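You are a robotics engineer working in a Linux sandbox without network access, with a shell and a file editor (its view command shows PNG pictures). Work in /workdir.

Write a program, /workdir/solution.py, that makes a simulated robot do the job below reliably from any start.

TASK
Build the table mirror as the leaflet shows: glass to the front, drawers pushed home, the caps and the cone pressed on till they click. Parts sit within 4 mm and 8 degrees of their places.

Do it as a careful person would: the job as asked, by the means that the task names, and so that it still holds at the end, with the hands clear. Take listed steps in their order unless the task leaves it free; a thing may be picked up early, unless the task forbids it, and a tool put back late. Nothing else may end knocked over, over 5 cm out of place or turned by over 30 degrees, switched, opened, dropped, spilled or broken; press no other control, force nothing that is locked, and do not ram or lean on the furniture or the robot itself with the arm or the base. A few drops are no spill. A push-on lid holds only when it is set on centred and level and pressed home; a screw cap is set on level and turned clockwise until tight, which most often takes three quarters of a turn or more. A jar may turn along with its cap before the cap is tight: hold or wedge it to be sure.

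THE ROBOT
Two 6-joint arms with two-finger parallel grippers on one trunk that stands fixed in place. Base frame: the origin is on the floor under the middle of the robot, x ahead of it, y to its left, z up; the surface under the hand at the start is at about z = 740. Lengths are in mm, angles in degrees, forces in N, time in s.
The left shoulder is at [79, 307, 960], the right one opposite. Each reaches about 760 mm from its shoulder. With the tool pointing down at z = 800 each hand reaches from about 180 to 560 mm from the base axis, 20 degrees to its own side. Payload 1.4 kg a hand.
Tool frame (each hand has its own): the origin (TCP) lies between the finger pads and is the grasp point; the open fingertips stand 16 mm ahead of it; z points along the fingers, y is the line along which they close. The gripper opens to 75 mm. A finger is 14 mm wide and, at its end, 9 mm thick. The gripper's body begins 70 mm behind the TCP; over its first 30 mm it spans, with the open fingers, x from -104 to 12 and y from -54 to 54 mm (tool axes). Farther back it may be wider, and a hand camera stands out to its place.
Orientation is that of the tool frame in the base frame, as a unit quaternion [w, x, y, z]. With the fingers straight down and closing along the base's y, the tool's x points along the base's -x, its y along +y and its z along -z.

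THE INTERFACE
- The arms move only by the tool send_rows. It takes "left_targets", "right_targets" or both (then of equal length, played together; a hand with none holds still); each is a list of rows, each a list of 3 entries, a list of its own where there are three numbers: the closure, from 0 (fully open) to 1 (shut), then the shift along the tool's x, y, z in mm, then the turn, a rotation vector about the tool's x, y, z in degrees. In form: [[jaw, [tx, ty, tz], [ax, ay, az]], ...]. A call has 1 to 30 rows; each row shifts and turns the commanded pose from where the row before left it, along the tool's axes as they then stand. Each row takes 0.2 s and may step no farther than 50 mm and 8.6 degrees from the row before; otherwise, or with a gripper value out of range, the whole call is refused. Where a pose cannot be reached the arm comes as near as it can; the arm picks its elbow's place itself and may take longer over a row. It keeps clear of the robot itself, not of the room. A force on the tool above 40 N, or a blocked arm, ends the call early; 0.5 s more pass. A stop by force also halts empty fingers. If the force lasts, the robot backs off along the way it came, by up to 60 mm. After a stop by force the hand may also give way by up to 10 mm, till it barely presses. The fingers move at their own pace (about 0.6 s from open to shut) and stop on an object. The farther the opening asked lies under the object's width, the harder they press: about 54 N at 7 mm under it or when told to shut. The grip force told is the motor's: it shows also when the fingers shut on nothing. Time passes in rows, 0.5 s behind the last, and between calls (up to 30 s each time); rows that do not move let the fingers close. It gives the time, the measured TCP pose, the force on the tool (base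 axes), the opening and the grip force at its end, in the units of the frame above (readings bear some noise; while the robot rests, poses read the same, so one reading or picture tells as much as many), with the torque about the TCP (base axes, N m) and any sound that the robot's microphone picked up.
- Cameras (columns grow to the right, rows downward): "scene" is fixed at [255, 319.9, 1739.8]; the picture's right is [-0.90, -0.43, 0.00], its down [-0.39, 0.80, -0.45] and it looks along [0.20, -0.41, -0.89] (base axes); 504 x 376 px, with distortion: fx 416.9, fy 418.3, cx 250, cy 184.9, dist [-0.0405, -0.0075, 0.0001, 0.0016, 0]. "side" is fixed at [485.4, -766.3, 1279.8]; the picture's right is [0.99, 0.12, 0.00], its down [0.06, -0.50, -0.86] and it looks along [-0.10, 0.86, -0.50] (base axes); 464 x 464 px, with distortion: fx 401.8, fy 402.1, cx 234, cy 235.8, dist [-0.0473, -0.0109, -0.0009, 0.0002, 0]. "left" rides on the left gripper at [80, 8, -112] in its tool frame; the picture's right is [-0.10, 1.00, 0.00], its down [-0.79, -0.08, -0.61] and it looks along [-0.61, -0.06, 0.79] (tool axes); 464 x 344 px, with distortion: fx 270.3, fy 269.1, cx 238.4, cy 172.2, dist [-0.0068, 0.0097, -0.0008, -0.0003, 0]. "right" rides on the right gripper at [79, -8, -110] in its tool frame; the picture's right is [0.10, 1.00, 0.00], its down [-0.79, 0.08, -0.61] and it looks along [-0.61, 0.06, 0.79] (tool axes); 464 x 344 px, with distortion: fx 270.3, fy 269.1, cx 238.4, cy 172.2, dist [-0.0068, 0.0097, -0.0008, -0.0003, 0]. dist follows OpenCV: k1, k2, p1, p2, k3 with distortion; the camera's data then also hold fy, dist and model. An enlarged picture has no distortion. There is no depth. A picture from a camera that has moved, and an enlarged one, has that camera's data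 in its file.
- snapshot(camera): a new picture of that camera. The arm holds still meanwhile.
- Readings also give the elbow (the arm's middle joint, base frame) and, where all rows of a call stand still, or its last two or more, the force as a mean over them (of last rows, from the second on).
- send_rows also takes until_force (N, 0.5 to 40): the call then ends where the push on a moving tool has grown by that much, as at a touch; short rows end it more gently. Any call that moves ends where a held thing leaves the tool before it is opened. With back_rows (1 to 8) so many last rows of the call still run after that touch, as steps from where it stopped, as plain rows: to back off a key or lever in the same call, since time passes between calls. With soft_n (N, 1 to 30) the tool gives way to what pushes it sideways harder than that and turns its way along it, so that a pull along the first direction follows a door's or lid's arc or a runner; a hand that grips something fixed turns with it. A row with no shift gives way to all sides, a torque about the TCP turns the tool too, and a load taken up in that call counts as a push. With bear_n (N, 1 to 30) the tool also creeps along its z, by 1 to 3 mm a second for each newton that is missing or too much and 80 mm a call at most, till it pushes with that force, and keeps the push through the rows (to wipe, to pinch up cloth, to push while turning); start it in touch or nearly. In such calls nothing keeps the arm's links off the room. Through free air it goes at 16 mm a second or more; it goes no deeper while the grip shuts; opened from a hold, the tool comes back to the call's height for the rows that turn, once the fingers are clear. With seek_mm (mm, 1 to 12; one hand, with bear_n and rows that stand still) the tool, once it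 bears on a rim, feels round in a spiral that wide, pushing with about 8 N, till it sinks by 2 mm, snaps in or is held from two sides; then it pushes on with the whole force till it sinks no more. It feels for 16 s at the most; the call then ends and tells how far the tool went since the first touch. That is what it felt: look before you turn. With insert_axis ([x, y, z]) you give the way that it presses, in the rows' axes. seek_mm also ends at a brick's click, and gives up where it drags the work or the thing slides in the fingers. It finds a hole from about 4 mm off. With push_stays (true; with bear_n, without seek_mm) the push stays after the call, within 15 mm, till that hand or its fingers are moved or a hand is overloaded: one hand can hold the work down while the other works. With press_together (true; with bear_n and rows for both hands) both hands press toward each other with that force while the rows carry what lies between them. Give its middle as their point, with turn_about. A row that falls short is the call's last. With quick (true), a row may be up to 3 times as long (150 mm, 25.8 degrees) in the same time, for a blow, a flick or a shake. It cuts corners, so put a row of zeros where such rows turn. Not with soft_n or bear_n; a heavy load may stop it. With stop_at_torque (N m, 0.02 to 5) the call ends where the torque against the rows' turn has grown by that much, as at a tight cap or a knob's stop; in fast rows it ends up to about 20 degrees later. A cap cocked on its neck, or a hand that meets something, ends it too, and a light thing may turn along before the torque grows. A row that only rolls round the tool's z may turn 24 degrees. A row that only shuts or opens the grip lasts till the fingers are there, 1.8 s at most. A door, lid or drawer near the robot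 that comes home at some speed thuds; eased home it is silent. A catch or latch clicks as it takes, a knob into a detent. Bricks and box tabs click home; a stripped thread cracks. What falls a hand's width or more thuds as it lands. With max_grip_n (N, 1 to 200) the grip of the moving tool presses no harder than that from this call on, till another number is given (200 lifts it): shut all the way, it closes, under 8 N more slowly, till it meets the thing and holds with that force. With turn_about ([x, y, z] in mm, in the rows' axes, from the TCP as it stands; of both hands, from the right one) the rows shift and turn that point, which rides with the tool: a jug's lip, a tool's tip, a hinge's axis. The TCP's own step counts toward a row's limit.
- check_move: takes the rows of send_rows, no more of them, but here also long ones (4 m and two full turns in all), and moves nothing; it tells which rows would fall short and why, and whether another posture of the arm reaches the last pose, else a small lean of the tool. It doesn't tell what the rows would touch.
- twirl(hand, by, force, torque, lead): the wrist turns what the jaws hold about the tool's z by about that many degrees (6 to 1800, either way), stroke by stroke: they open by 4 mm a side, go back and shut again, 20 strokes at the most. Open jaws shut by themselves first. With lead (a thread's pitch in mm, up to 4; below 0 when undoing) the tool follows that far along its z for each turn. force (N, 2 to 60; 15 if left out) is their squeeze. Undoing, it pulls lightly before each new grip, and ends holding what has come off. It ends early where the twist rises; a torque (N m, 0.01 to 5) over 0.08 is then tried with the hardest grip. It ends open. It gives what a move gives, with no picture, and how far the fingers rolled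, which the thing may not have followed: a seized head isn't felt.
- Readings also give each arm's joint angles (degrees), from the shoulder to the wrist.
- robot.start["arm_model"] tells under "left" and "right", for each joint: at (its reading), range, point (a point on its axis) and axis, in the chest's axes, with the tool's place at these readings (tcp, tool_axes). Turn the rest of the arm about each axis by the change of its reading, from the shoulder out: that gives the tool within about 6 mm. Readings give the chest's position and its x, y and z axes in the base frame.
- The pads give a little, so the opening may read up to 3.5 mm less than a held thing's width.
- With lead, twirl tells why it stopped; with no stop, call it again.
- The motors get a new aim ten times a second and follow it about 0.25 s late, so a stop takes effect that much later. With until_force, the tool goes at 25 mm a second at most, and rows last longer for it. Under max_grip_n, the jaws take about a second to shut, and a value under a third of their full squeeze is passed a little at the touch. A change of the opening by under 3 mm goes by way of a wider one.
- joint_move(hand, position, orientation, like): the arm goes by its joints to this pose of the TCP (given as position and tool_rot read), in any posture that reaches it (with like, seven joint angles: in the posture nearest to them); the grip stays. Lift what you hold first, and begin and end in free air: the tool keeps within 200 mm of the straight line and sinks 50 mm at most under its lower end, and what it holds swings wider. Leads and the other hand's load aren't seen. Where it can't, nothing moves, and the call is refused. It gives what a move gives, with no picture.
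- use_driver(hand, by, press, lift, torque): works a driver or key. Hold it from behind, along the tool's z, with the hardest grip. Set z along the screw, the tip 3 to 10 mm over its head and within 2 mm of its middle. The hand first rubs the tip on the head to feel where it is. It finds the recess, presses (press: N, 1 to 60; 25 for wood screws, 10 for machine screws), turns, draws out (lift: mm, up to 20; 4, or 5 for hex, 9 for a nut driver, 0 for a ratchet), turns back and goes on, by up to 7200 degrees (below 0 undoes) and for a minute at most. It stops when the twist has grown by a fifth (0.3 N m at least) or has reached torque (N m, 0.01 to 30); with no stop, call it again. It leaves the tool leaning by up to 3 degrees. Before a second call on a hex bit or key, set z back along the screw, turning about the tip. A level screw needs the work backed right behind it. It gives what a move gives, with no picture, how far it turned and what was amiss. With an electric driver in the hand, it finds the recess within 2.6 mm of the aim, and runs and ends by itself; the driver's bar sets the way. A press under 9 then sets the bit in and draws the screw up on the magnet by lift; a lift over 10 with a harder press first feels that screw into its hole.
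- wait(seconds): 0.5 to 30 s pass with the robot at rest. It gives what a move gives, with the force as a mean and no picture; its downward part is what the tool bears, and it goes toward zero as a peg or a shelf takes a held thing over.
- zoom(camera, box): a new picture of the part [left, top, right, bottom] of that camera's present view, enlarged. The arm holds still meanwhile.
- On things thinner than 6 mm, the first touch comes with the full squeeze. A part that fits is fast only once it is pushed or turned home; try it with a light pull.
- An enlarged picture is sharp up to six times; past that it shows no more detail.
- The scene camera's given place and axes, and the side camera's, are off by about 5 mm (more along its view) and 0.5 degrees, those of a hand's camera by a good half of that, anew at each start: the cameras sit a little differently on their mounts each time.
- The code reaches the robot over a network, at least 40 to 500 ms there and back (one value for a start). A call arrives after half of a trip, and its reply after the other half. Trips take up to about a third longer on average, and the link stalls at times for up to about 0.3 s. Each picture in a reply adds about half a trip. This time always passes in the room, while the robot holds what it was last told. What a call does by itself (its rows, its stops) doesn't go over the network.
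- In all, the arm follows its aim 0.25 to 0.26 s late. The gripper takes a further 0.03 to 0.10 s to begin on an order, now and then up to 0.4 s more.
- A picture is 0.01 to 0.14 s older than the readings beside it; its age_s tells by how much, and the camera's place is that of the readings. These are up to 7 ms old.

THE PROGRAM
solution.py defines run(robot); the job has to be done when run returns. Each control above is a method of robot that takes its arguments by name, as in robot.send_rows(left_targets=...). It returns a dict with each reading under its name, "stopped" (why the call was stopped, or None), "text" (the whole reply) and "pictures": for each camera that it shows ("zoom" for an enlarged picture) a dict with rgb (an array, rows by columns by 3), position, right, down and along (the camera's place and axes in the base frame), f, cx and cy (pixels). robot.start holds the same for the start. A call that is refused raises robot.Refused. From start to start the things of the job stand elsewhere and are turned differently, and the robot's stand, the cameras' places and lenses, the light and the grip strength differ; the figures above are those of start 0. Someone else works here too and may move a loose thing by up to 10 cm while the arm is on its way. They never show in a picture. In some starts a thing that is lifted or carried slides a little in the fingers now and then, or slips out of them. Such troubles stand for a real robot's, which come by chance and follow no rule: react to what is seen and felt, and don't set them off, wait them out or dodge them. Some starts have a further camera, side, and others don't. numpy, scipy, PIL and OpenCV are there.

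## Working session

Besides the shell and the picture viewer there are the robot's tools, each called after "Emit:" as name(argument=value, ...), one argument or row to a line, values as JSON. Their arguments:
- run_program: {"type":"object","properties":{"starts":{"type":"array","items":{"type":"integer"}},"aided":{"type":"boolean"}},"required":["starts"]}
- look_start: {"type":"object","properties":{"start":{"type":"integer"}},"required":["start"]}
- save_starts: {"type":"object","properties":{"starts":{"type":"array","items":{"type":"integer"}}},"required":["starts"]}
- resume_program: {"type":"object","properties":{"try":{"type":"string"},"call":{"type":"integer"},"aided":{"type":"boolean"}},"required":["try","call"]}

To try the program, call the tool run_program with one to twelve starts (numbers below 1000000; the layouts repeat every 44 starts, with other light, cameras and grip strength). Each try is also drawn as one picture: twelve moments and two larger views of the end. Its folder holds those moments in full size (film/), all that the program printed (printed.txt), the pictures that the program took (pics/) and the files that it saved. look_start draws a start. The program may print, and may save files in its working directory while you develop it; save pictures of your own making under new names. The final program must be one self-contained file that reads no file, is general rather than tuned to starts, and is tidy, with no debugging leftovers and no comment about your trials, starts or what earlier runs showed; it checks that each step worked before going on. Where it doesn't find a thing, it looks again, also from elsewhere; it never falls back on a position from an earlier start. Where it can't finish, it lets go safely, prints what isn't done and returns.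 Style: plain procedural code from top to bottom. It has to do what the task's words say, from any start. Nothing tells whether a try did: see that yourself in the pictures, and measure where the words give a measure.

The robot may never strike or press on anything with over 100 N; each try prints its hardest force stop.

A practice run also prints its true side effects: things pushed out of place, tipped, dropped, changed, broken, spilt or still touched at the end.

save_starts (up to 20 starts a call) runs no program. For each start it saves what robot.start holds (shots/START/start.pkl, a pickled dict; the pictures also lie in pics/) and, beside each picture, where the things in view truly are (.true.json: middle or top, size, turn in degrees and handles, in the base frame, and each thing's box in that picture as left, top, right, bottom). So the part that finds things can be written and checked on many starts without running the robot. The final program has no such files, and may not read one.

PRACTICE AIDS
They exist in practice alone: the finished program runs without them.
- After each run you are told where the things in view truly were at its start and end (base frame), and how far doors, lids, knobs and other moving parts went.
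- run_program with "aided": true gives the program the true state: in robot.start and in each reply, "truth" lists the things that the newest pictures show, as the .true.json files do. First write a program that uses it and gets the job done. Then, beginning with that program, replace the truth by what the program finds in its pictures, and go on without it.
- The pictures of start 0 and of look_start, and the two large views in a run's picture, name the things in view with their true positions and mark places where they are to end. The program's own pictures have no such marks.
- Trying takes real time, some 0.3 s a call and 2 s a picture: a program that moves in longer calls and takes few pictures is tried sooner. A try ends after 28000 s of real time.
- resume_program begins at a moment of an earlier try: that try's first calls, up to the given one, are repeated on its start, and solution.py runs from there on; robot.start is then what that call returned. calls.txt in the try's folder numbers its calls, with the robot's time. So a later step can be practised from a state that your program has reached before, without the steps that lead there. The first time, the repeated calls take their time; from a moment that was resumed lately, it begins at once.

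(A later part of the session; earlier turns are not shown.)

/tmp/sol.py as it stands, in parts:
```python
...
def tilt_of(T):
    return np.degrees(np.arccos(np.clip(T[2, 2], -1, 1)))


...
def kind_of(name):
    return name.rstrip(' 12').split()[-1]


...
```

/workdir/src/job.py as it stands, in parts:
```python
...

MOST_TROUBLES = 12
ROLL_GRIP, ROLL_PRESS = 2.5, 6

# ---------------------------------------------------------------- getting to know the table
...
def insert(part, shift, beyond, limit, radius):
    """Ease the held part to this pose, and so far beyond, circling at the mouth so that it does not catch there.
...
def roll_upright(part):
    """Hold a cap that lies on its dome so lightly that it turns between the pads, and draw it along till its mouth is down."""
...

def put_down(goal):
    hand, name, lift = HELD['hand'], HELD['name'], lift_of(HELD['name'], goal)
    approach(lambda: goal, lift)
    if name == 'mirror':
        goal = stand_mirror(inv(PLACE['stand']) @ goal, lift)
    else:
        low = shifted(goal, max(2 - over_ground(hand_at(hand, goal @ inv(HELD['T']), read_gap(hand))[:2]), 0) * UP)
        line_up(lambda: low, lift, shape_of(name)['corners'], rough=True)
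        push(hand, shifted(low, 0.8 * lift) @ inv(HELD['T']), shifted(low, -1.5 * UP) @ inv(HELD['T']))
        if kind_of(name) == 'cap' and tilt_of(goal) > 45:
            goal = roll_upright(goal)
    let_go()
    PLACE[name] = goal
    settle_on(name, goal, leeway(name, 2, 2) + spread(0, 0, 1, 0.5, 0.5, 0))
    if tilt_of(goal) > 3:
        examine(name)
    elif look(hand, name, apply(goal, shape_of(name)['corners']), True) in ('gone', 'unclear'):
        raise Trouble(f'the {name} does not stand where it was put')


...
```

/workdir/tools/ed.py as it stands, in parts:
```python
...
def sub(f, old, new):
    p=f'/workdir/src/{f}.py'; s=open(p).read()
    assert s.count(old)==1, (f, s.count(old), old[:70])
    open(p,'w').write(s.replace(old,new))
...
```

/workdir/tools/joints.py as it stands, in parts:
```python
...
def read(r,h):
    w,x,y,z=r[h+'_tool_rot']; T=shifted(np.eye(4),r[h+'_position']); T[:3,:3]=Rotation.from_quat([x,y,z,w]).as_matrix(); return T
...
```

```bash
cd /workdir; cat src/parts.py; cat src/find.py
```

```text
from shape import *


# ---------------------------------------------------------------- the parts and the gripper
# Each part's origin is the middle of its foot (a drawer's: of its front's foot; the mirror's: its centre),
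# with x to the right and y to the back as seen from its front.

TABLE_Z, FELT_Z = 740.0, 748.0
UP, FRONT = np.array([0, 0, 1.0]), np.array([0, -1.0, 0])
CHEST_TOP, BAY_FLOOR, BAY_PITCH, BAY_SUNK = 52.3, 12.1, 64.0, 4.0
SOCKETS, RING, PEG = [(-74.1, 26.5), (74.1, 26.5)], (-40.1, -18.8), (50.1, -21.7)
POST_HEIGHT, FORK_DEPTH, TAB_HALF, CAP_DEPTH, DRAWER_LENGTH = 107.0, 32.0, 10.4, 9.0, 90.0
DRAWERS = {'green drawer': -BAY_PITCH, 'pink drawer': 0.0, 'purple drawer': BAY_PITCH}


def square(at, half, zs):
    return box((at[0] - half, at[0] + half), (at[1] - half, at[1] + half), zs)


def chest_shape():
    solids = [(box((-98, 98), (-50, 50), (9, CHEST_TOP)), 'white'),
              (turned([(3.8, CHEST_TOP), (3.8, CHEST_TOP + 7.2)], PEG, 12), 'white')]
    solids += [(square(at, 11.2, (CHEST_TOP, 74.2)), 'gold') for at in SOCKETS]
    lines = [(quad((x - 30.15, x + 30.15), (-50,), (11.9, 49.6)), FRONT) for x in DRAWERS.values()]
    lines += [(square(at, 8.5, (74.2,))[[0, 1, 3, 2]], UP) for at in SOCKETS]
    outward = circle(1, 0, n=32)
    for radius, facing in ((25.2, outward), (22.9, -outward)):
        lines += [(circle(radius, CHEST_TOP + 4, RING, 32), UP), (circle(radius, CHEST_TOP, RING, 32), facing)]
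    return dict(make_shape(solids, lines), feet=9.0)


def drawer_shape(colour):
    tray = np.vstack([box((-28.9, 28.9), (3, 87), (0, 31.2)), box((-28, 28), (DRAWER_LENGTH,), (2.5, 31.2))])
    return make_shape([(box((-29, 29), (0, 3), (0, 34)), colour), (tray, colour),
                       (along_y(turned([(6.5, -13), (6.5, -6.7)], n=16), 17), 'gold'),
                       (along_y(turned([(3.4, -6.7), (3.4, 0)], n=12), 17), 'gold')],
                      [(quad((-26, 26), (3.3, DRAWER_LENGTH - 3), (31.2,)), UP), (box((-29, 29), (0,), (3,)), FRONT)],
                      skin_step=4)


def post_shape():
    fork = POST_HEIGHT - FORK_DEPTH
    tines = [np.vstack([box((-6.9, 6.9), (s * 3.1, s * 6.9), (fork, POST_HEIGHT - 3)),
                        box((-6.9, 6.9), (s * 5.7, s * 6.9), (POST_HEIGHT,))]) for s in (-1, 1)]
    return make_shape([(p, 'gold') for p in [square((0, 0), 6.9, (0, fork))] + tines], step=1.0, skin_step=3)


def fork_shape():
    """A post with only those edges that tell its ends and its sides apart: the slot, and the seams at the tines' feet."""
    fork = POST_HEIGHT - FORK_DEPTH
    lines = [(box((-5.5, 5.5), (s * 6.9,), (fork,)), s * -FRONT) for s in (-1, 1)]
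    lines += [(quad((s * 6.9,), (-3.1, 3.1), (fork, POST_HEIGHT - 3))[[k, k - 1]], (s, 0, 0)) for s in (-1, 1) for k in (0, 1, 3)]
    shape = make_shape([(square((0, 0), 6.9, (0, POST_HEIGHT)), 'gold')], lines, step=0.5)
    return edges_where(shape, (shape['n1'] == shape['n2']).all(axis=1))


def mirror_shape():
    tabs = [(box((s * 55, s * 80.5), (-2.35, 2.35), (-TAB_HALF, TAB_HALF)), 'rose') for s in (-1, 1)]
    shape = make_shape([(along_y(turned([(56.6, -4.9), (56.6, 4.9)], n=48)), 'rose')] + tabs,
                       [(along_y(circle(51.1, -4.9, n=48)), FRONT)], skin_step=3)
    glass = (shape['skin'][:, 1] < -4.8) & (np.hypot(shape['skin'][:, 0], shape['skin'][:, 2]) < 52)
    shape['skin_colour'][glass] = ''
    return shape


def stand_shape():
    solids = [(box((-83.7, 83.7), (-62, 62), (0, 3.5)), 'white')]
    for s in (-1, 1):
        xs = (s * 74.2 - 7.8, s * 74.2 + 7.8)
        solids += [(square((s * 40, -45), 13, (3.5, 21.6)), 'wood'), (box(xs, (32.2, 57.8), (3.5, 52)), 'wood'),
                   (box(xs, (32.2, 40.9), (52, 66)), 'wood'), (box(xs, (49.1, 57.8), (52, 66)), 'wood')]
    return make_shape(solids, [(square((s * 40, -45), 9, (21.6,))[[0, 1, 3, 2]], UP) for s in (-1, 1)])


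def finger_shape(side):
    """A finger whose pad lies in y = 0; only its outline is trusted."""
    rings = [box((a, b), (0, side * y), (z,)) for z, a, b, y in (
        (14.6, -2.5, 5, 2.8), (12, -6.9, 7, 2.8), (-4, -19.5, 7.7, 4.4), (-24, -31.4, 8.6, 9.6), (-48, -48, 10, 18.9),
        (-68, -66, 11, 21))]
    heel = box((-102, 11), (0, side * 21), (-68, -52))
    shape = make_shape([(np.vstack(pair), 'black') for pair in zip(rings, rings[1:])] + [(heel, '')], step=1.0)
    shape['sharp'][:] = False
    return edges_beyond(shape, 2, -44)


def finger_hull(side):
    """The space that a finger keeps for itself: it touches things as if its hollow back were filled."""
    return make_shape([(np.vstack([box((-8, 7), (0, side * 8), (15,)), box((-100, 11), (0, side * 21), (-68, -57))]), '')],
                      step=4, skin_step=30)


def all_shapes():
    shapes = {name: drawer_shape(name.split()[0]) for name in DRAWERS}
    shapes.update(
        chest=chest_shape(), post=post_shape(), fork=fork_shape(), mirror=mirror_shape(), stand=stand_shape(),
        board=make_shape([(box((-296.8, 296.8), (-146.8, 146.8), (-0.1, 0)), 'felt')], step=3, skin_step=15),
        cap=make_shape([(turned([(13.2, 0), (13.4, 12), (11.4, 17.5), (8.3, 20.2), (2, 22)]), 'white')],
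                       [(circle(10.6, 0), -UP)], 1, 2),
        cone=make_shape([(turned([(11.9, 0), (11.95, 8.8), (2.2, 49.2)]), 'yellow')], step=1, skin_step=2),
        dish=make_shape([(turned([(22.05, 0.1), (22.05, 15.8)], n=32), 'blue')], [(circle(19, 15.8, n=32), UP)], 1, 3),
        palm=make_shape([(box((-104, 9), (-54, 54), (-100, -68)), ''), (square((-44, 0), 30, (-205, -100)), '')],
                        step=5, skin_step=30),
        bracket=make_shape([(box((-14, 85), (-14, 14), (-132, -120)), '')], step=5, skin_step=30),
        camera=make_shape([(square((0, 0), 13, (-26, 0)), '')], step=5),
        fingers=(finger_shape(1), finger_shape(-1)), hulls=(finger_hull(1), finger_hull(-1)),
        ledge=edges_beyond(make_shape([(box((0, 162.5), (-430, 430), (800, 860)), '')], step=4, skin_step=500), 0, 162),
        trunk=make_shape([(box((-150, 160), (-430, 430), (800, 860)), '')]
                         + [(turned([(48, 860), (48, 1010)], (60, y), 12), '') for y in (-300, 300)], step=200, skin_step=500))
    return shapes


SHAPES = all_shapes()


ROUND = ('dish', 'cone', 'cap')
SEATS = {'cone': [pose(PEG + (CHEST_TOP,))], 'dish': [pose(RING + (CHEST_TOP,))],
         'post': [pose(at + (CHEST_TOP,)) for at in SOCKETS],
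         'mirror': [pose((0, SOCKETS[0][1], CHEST_TOP + POST_HEIGHT - FORK_DEPTH + TAB_HALF))],
         'cap': [pose(at + (CHEST_TOP + POST_HEIGHT - CAP_DEPTH,)) for at in SOCKETS],
         **{name: [pose((x, BAY_SUNK - 50, BAY_FLOOR))] for name, x in DRAWERS.items()}}
ABOUT = pose(turn=(0, 0, 180))
STAND_SEATS = {'mirror': [pose((0, 45, 64))], 'post': [pose((x, -45, 3.5)) for x in (-40, 40)]}
TOPS = {'chest': CHEST_TOP, 'stand': 3.5}     # what a part may fall on
# colour, width and height of the patch that gives a thing away
PATCHES = {'chest': ('white', 100, 45), 'stand': ('white', 110, 4), 'drawer': (None, 60, 18), 'dish': ('blue', 40, 9),
           'cone': ('yellow', 22, 18), 'cap': ('white', 24, 13), 'post': ('gold', 50, 10), 'mirror': ('rose', 120, 10)}
# the turns from upright in which a part may lie after a fall
FALLEN = {'drawer': [(0, 90, 0), (0, -90, 0), (180, 0, 0), (-90, 0, 0)], 'dish': [(90, 0, 0), (180, 0, 0)],
          'cone': [(103.5, 0, 0)], 'cap': [(90, 0, 0), (146, 0, 0)], 'mirror': [(90, 0, 0), (-90, 0, 0)],
          'post': [(90, 0, 0), (0, 90, 0), (70, 0, 0), (50, 0, 0), (30, 0, 0)]}


def kind_of(name):
    return name.rstrip(' 12').split()[-1]


def shape_of(name):
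    return SHAPES[name.rstrip(' 12')]


def seats_of(name):
    """Where on the chest a part belongs."""
    return SEATS[name.rstrip(' 12')]


def gripper_at(T, gap, fingers='fingers'):
    """The two fingers and the palm as (shape, pose)."""
    return [(SHAPES[fingers][0], T @ pose((0, gap / 2, 0))), (SHAPES[fingers][1], T @ pose((0, -gap / 2, 0))),
            (SHAPES['palm'], T)]
from see import *
from parts import *


# ---------------------------------------------------------------- finding the parts in a view

PLACE, DOUBT = {}, {}      # pose and covariance of each thing that is found
SEATED = {}                # the parts that are on the chest, with their poses in its frame
UNSURE = set()             # the parts that were lost and have only been seen from afar since
PHANTOMS = []              # where a part seemed to be and was not
PARTS = ['chest', 'mirror', 'post 1', 'post 2', *DRAWERS, 'dish', 'cone', 'cap 1', 'cap 2']
FOUND = 0.33               # least score of a fit that counts
TRUNK = (SHAPES['trunk'], np.eye(4))


def thing(name):
    return shape_of(name), PLACE[name]


def riders_of(name):
    """What moves along with a thing, as (shape, pose in its frame)."""
    return [(shape_of(n), T) for n, T in SEATED.items() if name == 'chest']


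def screens(but=(), grow=1.5):
    """What may hide a thing, as (shape, pose, margin)."""
    return [thing(name) + (grow,) for name in PLACE if name != 'board' and name not in but]


def lies_flat(name):
    return name in PLACE and tilt_of(PLACE[name]) > 45


def body_of(name):
    """The names that move as one with a thing."""
    return [name, *SEATED] if name == 'chest' else [name]


def unsteady():
    """The parts on the chest whose places there are not sure."""
    return [name for name in SEATED if name not in DONE or name == 'mirror']


def firm_body(name):
    return [thing(other) for other in body_of(name) if other not in unsteady()]


def leeway(name, across, turn):
    """A covariance for a thing that may have been pushed about on what it stands on."""
    upright = kind_of(name) in ROUND and PLACE[name][2, 2] > 0.9
    tilt = turn * (0.04 if name == 'chest' else 0.15)
    return spread(across, across, 0.15 * across, tilt, tilt, 0.01 if upright else turn)


def settle_on(name, T, cov):
    PLACE[name] = T
    DOUBT[name] = cov + leeway(name, 0.6, 0.4)
    if name == 'chest':
        level, doubt = support(shape_of(name), pose(T[:3, 3], (0, 0, yaw_of(T))))
        PLACE[name] = level if doubt[0] < 1 else T
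        PLACE.update({rider: PLACE[name] @ seat for rider, seat in SEATED.items()})


def set_on_chest(name, seat):
    SEATED[name], PLACE[name] = seat, PLACE['chest'] @ seat


def unseat(name):
    """Count a part that was on the chest as loose again."""
    DONE.discard(name)
    if SEATED.pop(name, None) is not None:
        DOUBT[name] = leeway(name, 2, 2) + spread(0, 0, 1.5, 2, 2, 0)


def forget(name):
    for lost in body_of(name):
        PLACE.pop(lost, None)


def covered(view, things, grow, but=None):
    """Mask of the pixels on the things' solids, but for those of one colour."""
    mask = np.zeros(view['rgb'].shape[:2], np.uint8)
    for shape, T in things:
        for solid, colour in zip(shape['solids'], shape['colours']):
            uv, depth = project(view, apply(T, solid))
            if depth.min() > 10 and colour != but:
                cv2.fillConvexPoly(mask, cv2.convexHull(uv.round().astype(np.int32)), 1)
    return cv2.dilate(mask, np.ones((2 * grow + 1,) * 2, np.uint8)) > 0


def cast_seen(view, others):
    """The camera's colour cast, as the felt shows it where nothing hides it."""
    pts = apply(PLACE['board'], box(np.linspace(-280, 280, 40), np.linspace(-130, 130, 20), (0,)))
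    pts = pts[in_picture(view, project(view, pts)[0])]
    u, v = project(view, pts[unhidden(view, pts, [], others)])[0].round().astype(int).T
    a, b, light = (channel[v, u] for channel in chroma(view['rgb']))
    offs, cast = np.c_[a, b][(light > 3.7) & (light < 5.2)] - COLOURS['felt'][:2], view['cast']
    for gate in (0.13, 0.09, 0.09):
        felt = offs[(np.abs(offs - cast) < gate).all(axis=1)]
        if len(felt) > max(30, 0.25 * len(offs)):
            cast = np.median(felt, axis=0).tolist()
    return cast


def find_board(view):
    """The pose of the rectangle that best matches the felt in the view, or None, and the colour cast under which it does."""
    cell, n, best = 5.0, 301, (0.2, None, (0, 0))
    grid = box((np.arange(n) - n // 2) * cell, (np.arange(n) - n // 2) * cell, (0,))
    frames = [pose((450, 0, FELT_Z), (0, 0, yaw)) for yaw in range(-135, -44, 3)]
    maps = [project(view, apply(T, grid))[0].reshape(n, n, 2).astype(np.float32) for T in frames]
    for cast in ((0, 0), (0.08, -0.08), (-0.08, 0.08), (-0.07, -0.07)):
        tinted = dict(view, cast=cast)
        felt = colour_map(tinted, 'felt')
        fills = [cv2.blur(cv2.remap(felt, at, None, cv2.INTER_LINEAR), (int(300 / cell), int(600 / cell))) for at in maps]
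        frame, spot = divmod(np.argmax(fills), n * n)
        T = frames[frame] @ pose(grid[spot])
        fit = locate([tinted], [(SHAPES['board'], T)], [TRUNK + (15,)], spread(12, 12, 2, 0.3, 0.3, 2.5), 3000)
        best = max(best, (fit['score'], fit['move'] @ T, cast), key=lambda option: option[0])
    return best[1:]


def find_ledge(view):
    """The shift at which a fixed camera's view shows the front edge of the robot's trunk."""
    ledge, cov = [[(SHAPES['ledge'], np.eye(4))]], spread(9, 0.01, 0.01, 0.01, 0.01, 0.5)
    fits = [adjust([view], ledge, [EXACT], [], np.array([160.0, 0, 860]), cov, [pose((x, 0, 0)), np.eye(4)], (1.6, 1.3, 1.1))
            for x in range(-18, 19, 6)]
    return max(fits, key=lambda fit: fit['share'][0] - (fit['moves'][0][0, 3] / 40) ** 2)['moves'][0]


def lies_over(name, point):
    return name in PLACE and (np.abs(apply(inv(PLACE[name]), point)[:2]) < shape_of(name)['half'][:2]).all()


def beyond_board(pts):
    """How far the points lie outside the board's edge."""
    return (np.abs(apply(inv(PLACE['board']), pts)[..., :2]) - (300, 150)).max(axis=-1)


def support(shape, T):
    """The pose let down on what is under it, and its doubt in height and tilt."""
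    corners = apply(T, shape['corners'])
    over = beyond_board(corners)
    down = shifted(T, (0, 0, -corners[:, 2].min() + shape['feet'] * max(T[2, 2], 0)))
    for name, height in TOPS.items():
        if shape is not shape_of(name) and lies_over(name, middle_of(shape, T)):
            return shifted(down, (0, 0, FELT_Z + height)), (2.0 if name == 'chest' else 7.0, 4.0, 4.0)
    balanced = shape is not SHAPES['chest'] and beyond_board(middle_of(shape, T)) < -12
    if over.max() < 8 or over.min() > 0 or balanced:
        return shifted(down, (0, 0, FELT_Z if over.min() < 0 else TABLE_Z)), (0.3, 0.4, 0.4)
    tilt = 0.6 * np.degrees(np.arctan(8 / np.ptp(shape['corners'][:, :2], axis=0).min() * 2))
    return shifted(down, (0, 0, FELT_Z - 2)), (2.0, tilt, tilt)


def changes(view, old):
    """How surely each pixel of a fixed camera's view differs from an earlier one."""
    H = view['K'] @ view['cam'][:3, :3].T @ old['cam'][:3, :3] @ np.linalg.inv(old['K'])
    before = cv2.warpPerspective(old['rgb'], H, view['rgb'].shape[1::-1], borderMode=cv2.BORDER_REPLICATE)
    now, before = (np.log(cv2.GaussianBlur(rgb.astype(np.float32), (0, 0), 1.5) + 25) for rgb in (view['rgb'], before))
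    return np.clip(np.abs(now - before).max(axis=2) / 0.12 - 0.5, 0, 1)


def blobs(view, name, count, fall=None, within=np.inf):
    """The rays to where the most of a thing's colour lies that no known thing accounts for, near the board.

    After a fall, they lie within reach of its place; and what is new in the view counts too, since glare changes colours.
    """
    colour, size, height = PATCHES[kind_of(name)]
    white, like = colour == 'white', colour_map(view, colour or name.split()[0])
    if fall is not None and 'changes' in view:
        strange = (1 - colour_map(view, 'felt')) * ~covered(view, [s[:2] for s in screens(['stand'])], 5)
        like = view['changes'] * (like + 0.6 * strange)
    like *= ~covered(view, [s[:2] for s in screens()], 1, None if white else 'white')
    if 'mask' in view:
        like *= ~view['mask']
    rows, cols = like.shape
    pixels = box(np.arange(cols), np.arange(rows), (0,))[:, :2]
    where = at_height(view, pixels, FELT_Z + height)
    near = (np.abs(apply(inv(PLACE['board']), where)[:, :2]) < ((330, 215) if white else (420, 330))).all(axis=1)
    if fall is not None:
        near &= np.linalg.norm(where[:, :2] - fall[:2], axis=1) < within
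    scale = view['K'][0, 0] / np.median(project(view, where[near])[1]) if near.any() else 1.0
    fine, coarse = (cv2.GaussianBlur(like, (0, 0), s * size * scale) for s in (0.3, 0.8))
    like = (fine - 0.8 * coarse) * near.reshape(cols, rows).T
    peaks = (like == cv2.dilate(like, np.ones((int(0.8 * size * scale) | 1,) * 2, np.uint8))) & (like > 0.02)
    peaks = np.flatnonzero(peaks.T)
    peaks = peaks[np.argsort(-like.T.ravel()[peaks])[:count]]
    return [(spot, view['cam'][:3, 3] - spot) for spot in where[peaks]]


def spots_on(rays, height):
    """Where the rays, each a point and a direction, pass so high over the felt or over the chest."""
    low, high = ([p + d * (FELT_Z + top + height - p[2]) / d[2] for p, d in rays] for top in (0, CHEST_TOP))
    return [spot for spot in low if not lies_over('chest', spot)] + [spot for spot in high if lies_over('chest', spot)]


def guesses(name, rays, fallen):
    """Poses, with covariances, in which a thing may stand in the stand or on the rays, or lie there after a fall."""
    shape, kind = shape_of(name), kind_of(name)
    out = [(PLACE['stand'] @ seat, spread(1.5, 1.5, 0.5, 2, 2, 2)) for seat in STAND_SEATS.get(kind, []) if 'stand' in PLACE]
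    across = 0.15 * PATCHES[kind][1] + 2
    for turn in [(0, 0, 0)] * (fallen or kind not in STAND_SEATS) + FALLEN.get(kind, []) * fallen:
        step = 360 if kind in ROUND and turn[0] % 180 == 0 else 30 if kind in ROUND else 15
        height = np.ptp(apply(pose(turn=turn), shape['corners'])[:, 2]) / 2 if fallen else PATCHES[kind][2]
        for spot in spots_on(rays, height):
            for yaw in range(0, 360, step):
                T = pose(turn=(0, 0, yaw)) @ pose(turn=turn)
                T, doubt = support(shape, shifted(T, spot - apply(T, shape['middle'])))
                doubt, lengthwise = np.maximum(doubt, np.array([3, 5, 5]) * any(turn)), np.r_[0.3 * shape['half'][2] * T[:2, 2], 0, 0, 0, 0]
                out.append((T, spread(across, across, *doubt, 0.4 * step if step < 360 else 0.01) + np.outer(lengthwise, lengthwise)))
    return out


def seek(views, name, rays, fallen):
    """Search the views for a thing, and settle on the pose that the most of its edges speak for."""
    forget(name)
    shape, others = shape_of(name), screens()
    body = [(shape, np.eye(4))] + riders_of(name)
    taken = [middle_of(*thing(other)) for other in PLACE if other not in ('board', 'stand')]
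    twin = [middle_of(*thing(other)) for other in PLACE if shape_of(other) is shape]
    ranked, tried, best = [], [], 0
    for T, cov in guesses(name, rays, fallen):
        if all(np.linalg.norm(middle_of(shape, T) - p) > 12 for p in taken + PHANTOMS):
            for score, M in search(views[-1], moved(T, body), others, middle_of(shape, T), cov, 300, keep=0):
                ranked.append((score + 0.03 * T[2, 2], M @ T, cov))
    for _, T, cov in sorted(ranked, key=lambda r: -r[0]):
        if len(tried) < (14 if fallen else 5) and not any(np.less(gap_between(T, other), (8, 25)).all() for other in tried):
            tried.append(T)
            fit = locate(views, moved(T, body), others, cov, 600)
            whole = sum(outline(view, moved(T, body), border=-500)[2].sum() for view in views)
            merit = fit['amount'] * (fit['score'] * (1 + 0.05 * T[2, 2]) - 0.3)
            at = fit['move'] @ T
            phantom = any(np.linalg.norm(middle_of(shape, at) - p) < 8 + shape['radius'] / 3 for p in PHANTOMS + twin)
            afloat = tilt_of(at) > 20 and abs((at - support(shape, at)[0])[2, 3]) > 14
            if fit['score'] * min(1, 1.4 * fit['amount'] / whole) > FOUND and merit > best and not phantom and not afloat:
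                best = merit
                settle_on(name, at, fit['cov'])


def joined(tiles, pts, mm_per_px):
    """One view of the space round the points, upright to the board, from pictures of one fixed camera."""
    eye, middle = tiles[0]['cam'][:3, 3], (pts.min(axis=0) + pts.max(axis=0)) / 2
    along = unit(middle - eye)
    down = unit(np.cross(along, PLACE['board'][:3, 0]))
    cam = shifted(np.eye(4), eye)
    cam[:3, :3] = np.c_[np.cross(down, along), down, along]
    f = np.linalg.norm(middle - eye) / mm_per_px
    c = apply(inv(cam), pts)
    uv = f * c[:, :2] / c[:, 2:]
    K = np.array([[f, 0, -uv[:, 0].min()], [0, f, -uv[:, 1].min()], [0, 0, 1]])
    size = tuple(int(n) for n in np.ptp(uv, axis=0))
    total = weight = 0
    for tile in tiles:
        H = K @ cam[:3, :3].T @ tile['cam'][:3, :3] @ np.linalg.inv(tile['K'])
        inset = [np.minimum(np.arange(n), np.arange(n)[::-1]) for n in tile['size'][::-1]]
        w = (np.minimum.outer(*inset).clip(0, 25) * (tile['K'][0, 0] / f) ** 6).astype(np.float32)
        w = cv2.warpPerspective(w, H, size)[..., None] + 1e-12
        total = total + w * cv2.warpPerspective(tile['rgb'], H, size, flags=cv2.INTER_CUBIC, borderMode=cv2.BORDER_REPLICATE)
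        weight = weight + w
    return view_of((total / weight).astype(np.uint8), K, cam)
```

```bash
cd /workdir; sed -n 328,356p src/job.py; cat hook.py; cat v/hook_038.py; cat tools/t_exam.py; cat tools/t_fall.py; cat tools/fall.sh
```

```text
def settled(name, at):
    """The seat of a part that was measured at this pose; the mirror and the drawers keep what they have of their play."""
    seat = seat_near(name, at)
    free = {'mirror': (1, 0, 0), 'drawer': (0, at[1, 3] < seat[1, 3], 0)}.get(kind_of(name), 0)
    return shifted(seat, (at - seat)[:3, 3] * free)


def sits_well(name, at):
    seat = seat_near(name, at)
    off = middle_of(shape_of(name), at) - middle_of(shape_of(name), seat)
    if name in DRAWERS and off[1] > 0:     # it cannot have passed its stop
        off[1] /= 3
    turn = tilt_of(at) if kind_of(name) in ROUND else gap_between(seat, at)[1]
    return np.linalg.norm(off / GOOD_ENOUGH[kind_of(name)]) < 1 and turn < 6


def inspect(names, hand=None):
    """See that the parts sit as they should, from where the hand is or else from other sides.

    Those that do count as done; the others stay where they are seen, or are lost.
    """
    best, absent = dict.fromkeys(names, (0, None)), set()
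    headings = yaw_of(PLACE['chest']) + np.array([90, 55, 125, 20, 160, -90, -55, -125, -10, -170])
    for hand, T in [(hand, None)] * bool(hand) + views_round(apply(PLACE['chest'], (0, 0, 80)), headings, 3):
        unsure = [name for name, (score, at) in best.items() if score < SURE or not sits_well(name, at)]
        if not unsure:
            break
        if T is not None:
import os as _o
_start = int(_o.getcwd().split('start')[-1])
ROLL_GRIP, ROLL_PRESS = {140: (2.5, 6), 141: (1.5, 6), 142: (4, 8), 143: (2.5, 4)}[_start]
def next_step():
    for name in ('cap 1', 'cap 2', 'cap 1'):
        if name in UNSURE: examine(name)
        if not lies_flat(name):
            T = pose(turn=(0, 75, 0)); T = shifted(T, (0, 0, -apply(T, shape_of(name)['corners'])[:, 2].min()))
            poses = board_poses(40, range(0, 360, 30)) @ T
            room = free_room(name, poses); poses, room = poses[room > 25], room[room > 25]
            plan = plan_carry(name, poses, np.maximum(60 - room, 0) / 10 + np.random.default_rng(_D['n']).random(len(poses)) * 4, 20 * UP, rough=True)
            global roll_upright
            keep = roll_upright; roll_upright = lambda g: g
            try:
                take(name, plan); put_down(plan['goal'])
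            finally:
                roll_upright = keep
        for k in range(2):
            _say('TILT', name, round(tilt_of(PLACE[name])))
            if lies_flat(name):
                put_by(name)
        _say('TILT END', name, round(tilt_of(PLACE[name])))
    return False
import os as _o
_start = int(_o.getcwd().split('start')[-1])
_drop = {132: {'post': [0.5, 0.3]}, 133: {'post': [0.85], 'back': [1]}, 134: {'dish': [0.5, 0.8], 'cap': [0.6]},
         135: {'post': [0.15], 'back': [1]}, 136: {'cone': [0.5], 'cap': [0.8, 0.3]}, 137: {'drawer': [0.5, 0.8], 'dish': [0.9]},
         138: {'post': [0.6], 'cone': [0.85], 'back': [1]}, 139: {'post': [0.7, 0.5], 'dish': [0.4]}}.get(_start, {})
_travel0 = travel
def travel(hand, goal):
    kind = kind_of(HELD['name']) if HELD.get('hand') == hand else None
    if _drop.get(kind) and gap_between(tool_pose(hand), goal)[0] > 90:
        joints, room = route(hand, goal)
        rows = rows_through(hand, joints)
        rows = rows[:max(1, int(len(rows) * _drop[kind].pop(0)))]
        ARM[hand]['way out'] = None
        _say('DROPPING', kind)
        play(hand, rows[:-1] + [[0.3] + rows[-1][1:]] + [[0.3, [0, 0, 0], [0, 0, 0]]] * 2 + [[1.0, [0, 0, 0], [0, 0, 0]]] * 5)
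    _travel0(hand, goal)
_approach0 = approach
def approach(goal, shift, onto=()):
    _approach0(goal, shift, onto)
    if HELD['name'] == 'mirror' and onto and _drop.get('back'):
        _drop['back'].pop()
        put_by('mirror')
        raise Trouble('test: mirror put back')
"""replay the close looks at fallen parts: t_exam.py KIND RUN..."""
import sys,re; sys.path.insert(0,'/workdir/tools')
from st import *
import st
for run in sys.argv[2:]:
    said=[]; m._say=lambda *a:said.append(' '.join(map(str,a)))
    log=open(f'/workdir/runs/{run}/debug.txt').read()
    for x in re.finditer(r'\[(\d+)\] EXAMINE ('+sys.argv[1]+r' ?\d?) t=',log):
        n,name=int(x[1]),x[2]; old=re.search(r'SEEK .*',log[x.end():])[0]
        if ' at ' not in old: continue
        at(run,n); said.clear()
        try: m.examine(name)
        except Exception as e: print(run,n,'EXC',repr(e)[:60])
        for s in said:
            if 'SEEK '+name in s:
                sc=sorted(map(float,re.findall(r'(\d\.\d\d)\(',s)))[::-1]
                print(run[4:],n,sc[:1],s[s.find(' at ')+4:s.find(' true')] if ' at ' in s else 'NONE','| was',old[old.find(' at ')+4:][:125])
    st._R.clear()
"""dry run of the rescue of a part that fell near its way: t_fall.py KIND TRIES START..."""
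import sys; sys.path.insert(0,'/workdir/tools')
from t_plan import *
import copy, pickle, os
class Stop(Exception): pass
STORES=('JOB','ARM','HELD','SEATED','PLACE','DOUBT','DONE','UNSURE')
def snap(): return copy.deepcopy({k:getattr(m,k) for k in STORES})
def load(S):
    for k in STORES: getattr(m,k).clear(); getattr(m,k).update(copy.deepcopy(S[k]))
    for h in m.SIDE: Q[h]=m.forward(h,m.PARKED); GAP[h]=75; m.ARM[h].pop('way out',None); m.ARM[h]['aim']=None
def stages(s):
    f=f'/workdir/v/stages_{s}.pkl'
    if not os.path.exists(f):
        out=[]; b=m.bring
        def bring(name,seat): out.append((name,seat,snap())); return b(name,seat)
        m.bring=bring; m.run(s); m.bring=b
        pickle.dump(out,open(f,'wb'))
    return pickle.load(open(f,'rb'))
def examine(n):
    m.UNSURE.discard(n); T=m.PLACE[n]
    if m.tilt_of(T)<=m.RIGHTS_ITSELF.get(m.kind_of(n),0)+1 or ROLLED:
        T=m.pose(T[:3,3],np.degrees(np.arccos(T[2,2]))*m.unit(np.cross(T[:3,2],m.UP)+1e-9))@m.pose(turn=m.rotvec(T))
        m.PLACE[n]=m.support(m.shape_of(n),T)[0]
    ROLLED.clear()
ROLLED=[]
m.examine=examine
if hasattr(m,'roll_upright'):
    _ru=m.roll_upright
    def roll_upright(*a): ROLLED.append(1); OUT.append('roll'); return _ru(*a)
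    m.roll_upright=roll_upright
kind,tries=sys.argv[1],int(sys.argv[2])
TILTS={'post':[(90,0,0),(0,90,0)],'cap':[(146,0,0)],'cone':[(103.5,0,0)],'dish':[(180,0,0)],'drawer':[(0,90,0),(0,-90,0),(180,0,0)]}[kind]
for s in map(int,sys.argv[3:]):
    sts=[x for x in stages(s) if m.kind_of(x[0])==kind]
    for k in range(tries):
        rng=np.random.default_rng(100*s+k); name,seat,S=sts[k%len(sts)]; load(S)
        a,b=m.PLACE[name][:3,3],(m.PLACE['chest']@seat)[:3,3]; sh=m.shape_of(name)
        while True:
            p=a+(b-a)*rng.random()+np.r_[rng.normal(0,55,2),0]
            T=m.pose(turn=(0,0,rng.uniform(0,360)))@m.pose(turn=TILTS[rng.integers(len(TILTS))])
            T=m.shifted(T,p-m.apply(T,sh['middle']))
            if m.lies_over('chest',p) or p[0]<215: continue
            T=m.support(sh,T)[0]
            if m.room_round([(sh,m.shifted(T,2*m.UP))],[name])>1: break
        m.PLACE[name]=T; m.note_elbow_room(); OUT.clear(); t=time.time(); m.JOB['troubles']=1
        where=m.apply(m.inv(m.PLACE['board'])@T,sh['middle']).round()[:2]
        while m.JOB['troubles']<7 and name not in m.DONE:
            try:
                m.recover()
                for _ in range(8):
                    if name not in m.DONE: m.next_step()
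            except m.SETBACKS as e: OUT.append('['+str(e).replace('the ','')[-22:]+']'); m.JOB['troubles']+=1
        print('OK ' if name in m.DONE else 'BAD',s,k,where,' '.join(o for o in OUT if o[0]!='/')[:230],f'{time.time()-t:.0f}s',flush=True)
# fall.sh KIND TRIES : dry rescues on layouts 0-11
export OMP_NUM_THREADS=1; cd /workdir
timeout 560 python3 tools/t_fall.py $1 $2 0 1 2 3 4 5 > /tmp/f1.txt 2>&1 &
timeout 560 python3 tools/t_fall.py $1 $2 6 7 8 9 10 11 > /tmp/f2.txt 2>&1; wait
cat /tmp/f1.txt /tmp/f2.txt > /tmp/f.txt
echo $1: ok $(grep -c '^OK' /tmp/f.txt) bad $(grep -c '^BAD' /tmp/f.txt) with chest moves $(grep -c 'ches:' /tmp/f.txt) put downs $(grep -o ' > ' /tmp/f.txt | wc -l)
grep -v '^OK' /tmp/f.txt | cut -c1-170 | head -${3:-10}
```

```bash
cd /workdir; cp -r src v/src_039; cat tools/ed.py; python3 - <<'E'
import sys; sys.path.insert(0,'tools')
from ed import *
sub('job',"MOST_TROUBLES = 12\nROLL_GRIP, ROLL_PRESS = 2.5, 6\n","MOST_TROUBLES = 12\n")
s=open('src/job.py').read()
a=s.index('def roll_upright'); b=s.index('def put_down')
s=s[:a]+s[b:]
s=s.replace("""        if kind_of(name) == 'cap' and tilt_of(goal) > 45:
            goal = roll_upright(goal)
""","")
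open('src/job.py','w').write(s)
sub('parts',"'cap': [(90, 0, 0), (146, 0, 0)]","'cap': [(90, 0, 0), (113, 0, 0), (140, 0, 0), (180, 0, 0)]")
E
diff v/src_038/plan.py src/plan.py | head -120
```

```text
"""sub(file, old, new): exact single replacement in src/"""
def sub(f, old, new):
    p=f'/workdir/src/{f}.py'; s=open(p).read()
    assert s.count(old)==1, (f, s.count(old), old[:70])
    open(p,'w').write(s.replace(old,new))
def between(f, a, b, new):
    p=f'/workdir/src/{f}.py'; s=open(p).read()
    i=s.index(a); j=s.index(b,i+1) if b else len(s)
    open(p,'w').write(s[:i]+new+s[j:])
48,51c48,58
< # where a part that lies anyhow is taken, and the directions across it, each as long as it is wide
< SPANS = {'dish': ((0, 0, 9), circle(44, 0)), 'cone': ((0, 0, 5), circle(23.7, 0)), 'cap': ((0, 0, 7), circle(26.5, 0)),
<          'post': ((0, 0, 58), [(13.8, 0, 0), (-13.8, 0, 0), (0, 13.8, 0), (0, -13.8, 0)]),
<          'drawer': ((0, 42, 16), [(58, 0, 0), (-58, 0, 0), (0, 0, 31.2), (0, 0, -31.2)])}
---
> # how far up its axis a part that lies anyhow may be taken, and the directions across it, each as long as it is wide
> SPANS = {'dish': ([(0, 0, 9)], circle(44, 0)), 'cone': ([(0, 0, 5)], circle(23.7, 0)), 'cap': ([(0, 0, 8)], circle(26.5, 0)),
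>          'post': (box((0,), (0,), (58, 16, 92)), [(13.8, 0, 0), (-13.8, 0, 0), (0, 13.8, 0), (0, -13.8, 0)]),
>          'drawer': ([(0, 42, 16)], [(58, 0, 0), (-58, 0, 0), (0, 0, 31.2), (0, 0, -31.2)])}
> 
> 
> def rough_turns(name):
>     """The turns in which a part that lies anyhow may be taken, with their costs: a post swings round as the fingers close."""
>     angles = np.array((0, -17, 17, -34, 34) if kind_of(name) == 'post' and lies_flat(name) else (0,))
>     part = PLACE[name]
>     return np.array([inv(part) @ motion(np.r_[0, 0, 0, angle * UP], middle_of(*thing(name))) @ part for angle in angles]), (angles / 16) ** 2
57,58c64,65
<     at, spans = SPANS.get(kind_of(name), (None, []))
<     for span in spans:
---
>     ats, spans = SPANS.get(kind_of(name), ([], []))
>     for (k, at), span, pitch in product(enumerate(ats), spans, range(-40, 57, 8)):
60,67c67,74
<         for pitch in range(-40, 57, 8) if abs(y[2]) < 0.4 else ():
<             T = tool_down(apply(part, at), np.degrees(np.arctan2(-y[0], y[1])), pitch, np.degrees(np.arcsin(y[2])))
<             T = shifted(T @ pose((0, 0, -3)), 5 * UP)
<             if any(np.isfinite(reach_cost(hand, [T, T])) for hand in SIDE):
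<                 fingers = gripper_at(T, width + 20, 'hulls')[:2]
<                 room = min(over_ground(fingers), room_round(fingers, set(PLACE) - set(TOPS)))
<                 ways.append(dict(grip(at, 0, pitch, width, abs(pitch - 8) / 30 + 8 * abs(y[2]), kind_of(name) == 'post'),
<                                  G=inv(part) @ shifted(T, np.clip(3.5 - room, 0, 8) * UP)))
---
>         T = tool_down(apply(part, at), np.degrees(np.arctan2(-y[0], y[1])), pitch, np.degrees(np.arcsin(y[2])))
>         T = shifted(T @ pose((0, 0, -3)), 5 * UP)
>         turned_tools = part @ rough_turns(name)[0] @ inv(part) @ T
>         if abs(y[2]) < 0.4 and any(np.isfinite(reach_cost(hand, [turned_tools] * 2)).any() for hand in SIDE):
>             fingers = gripper_at(T, width + 20, 'hulls')[:2]
>             room = min(over_ground(fingers), room_round(fingers, set(PLACE) - set(TOPS)))
>             ways.append(dict(grip(at, 0, pitch, width, abs(pitch - 8) / 30 + 8 * abs(y[2]) + 3 * bool(k), kind_of(name) == 'post' and not k),
>                              G=inv(part) @ shifted(T, np.clip(3.5 - room, 0, 8) * UP)))
96c103
<     return min(75, way['width'] + (38 if name == 'mirror' else 20))
---
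>     return min(75, way['width'] + (38 if name == 'mirror' or (kind_of(name) == 'post' and lies_flat(name)) else 20))
176c183
<         turns, turn_costs = (np.eye(4)[None], 0) if rough else pick_turns(name)
---
>         turns, turn_costs = rough_turns(name) if rough else pick_turns(name)
182c189
<     while len(checked) < 400:
---
>     while len(checked) < (1200 if rough else 400):
263c270
< def chest_costs(poses, least_room):
---
> def chest_costs(poses, least_room, extra=0):
270c277
<                      + (lane < 3) * 5 + 2 * in_front ** 2 + askew(poses)
---
>                      + (lane < 3) * 5 + 2 * in_front ** 2 + askew(poses) + extra
297c304
<     """Poses for the chest on the board, with their costs; the places that have proved cramped cost more."""
---
>     """Poses for the chest on the board, with their costs; places that have proved cramped, or are by a fallen part, cost more."""
299c306,308
<     costs = chest_costs(poses, 5) + sum(12 * alike(poses, cramped, 0.3, 40) for cramped in JOB['tight'])
---
>     distances = (np.linalg.norm(poses[:, :2, 3] - middle_of(*thing(name))[:2] + (40, 0), axis=1) for name in filter(lies_flat, PLACE))
>     costs = chest_costs(poses, 5, sum(np.maximum(260 - distance, 0) / 6 for distance in distances)
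>                         + sum(12 * alike(poses, cramped, 0.3, 40) for cramped in JOB['tight']))
340c349
<     if tilt > 160 and kind_of(name) in ROUND:
---
>     if tilt > 160 and kind_of(name) == 'dish':
352c361
<                      + (left / 15 if left <= safe else 10 + left / 30 + 6 * lengthwise))
---
>                      + (left / 15 if left <= safe else 10 + left / 30 + 6 * lengthwise * (kind_of(name) != 'cap')))
```

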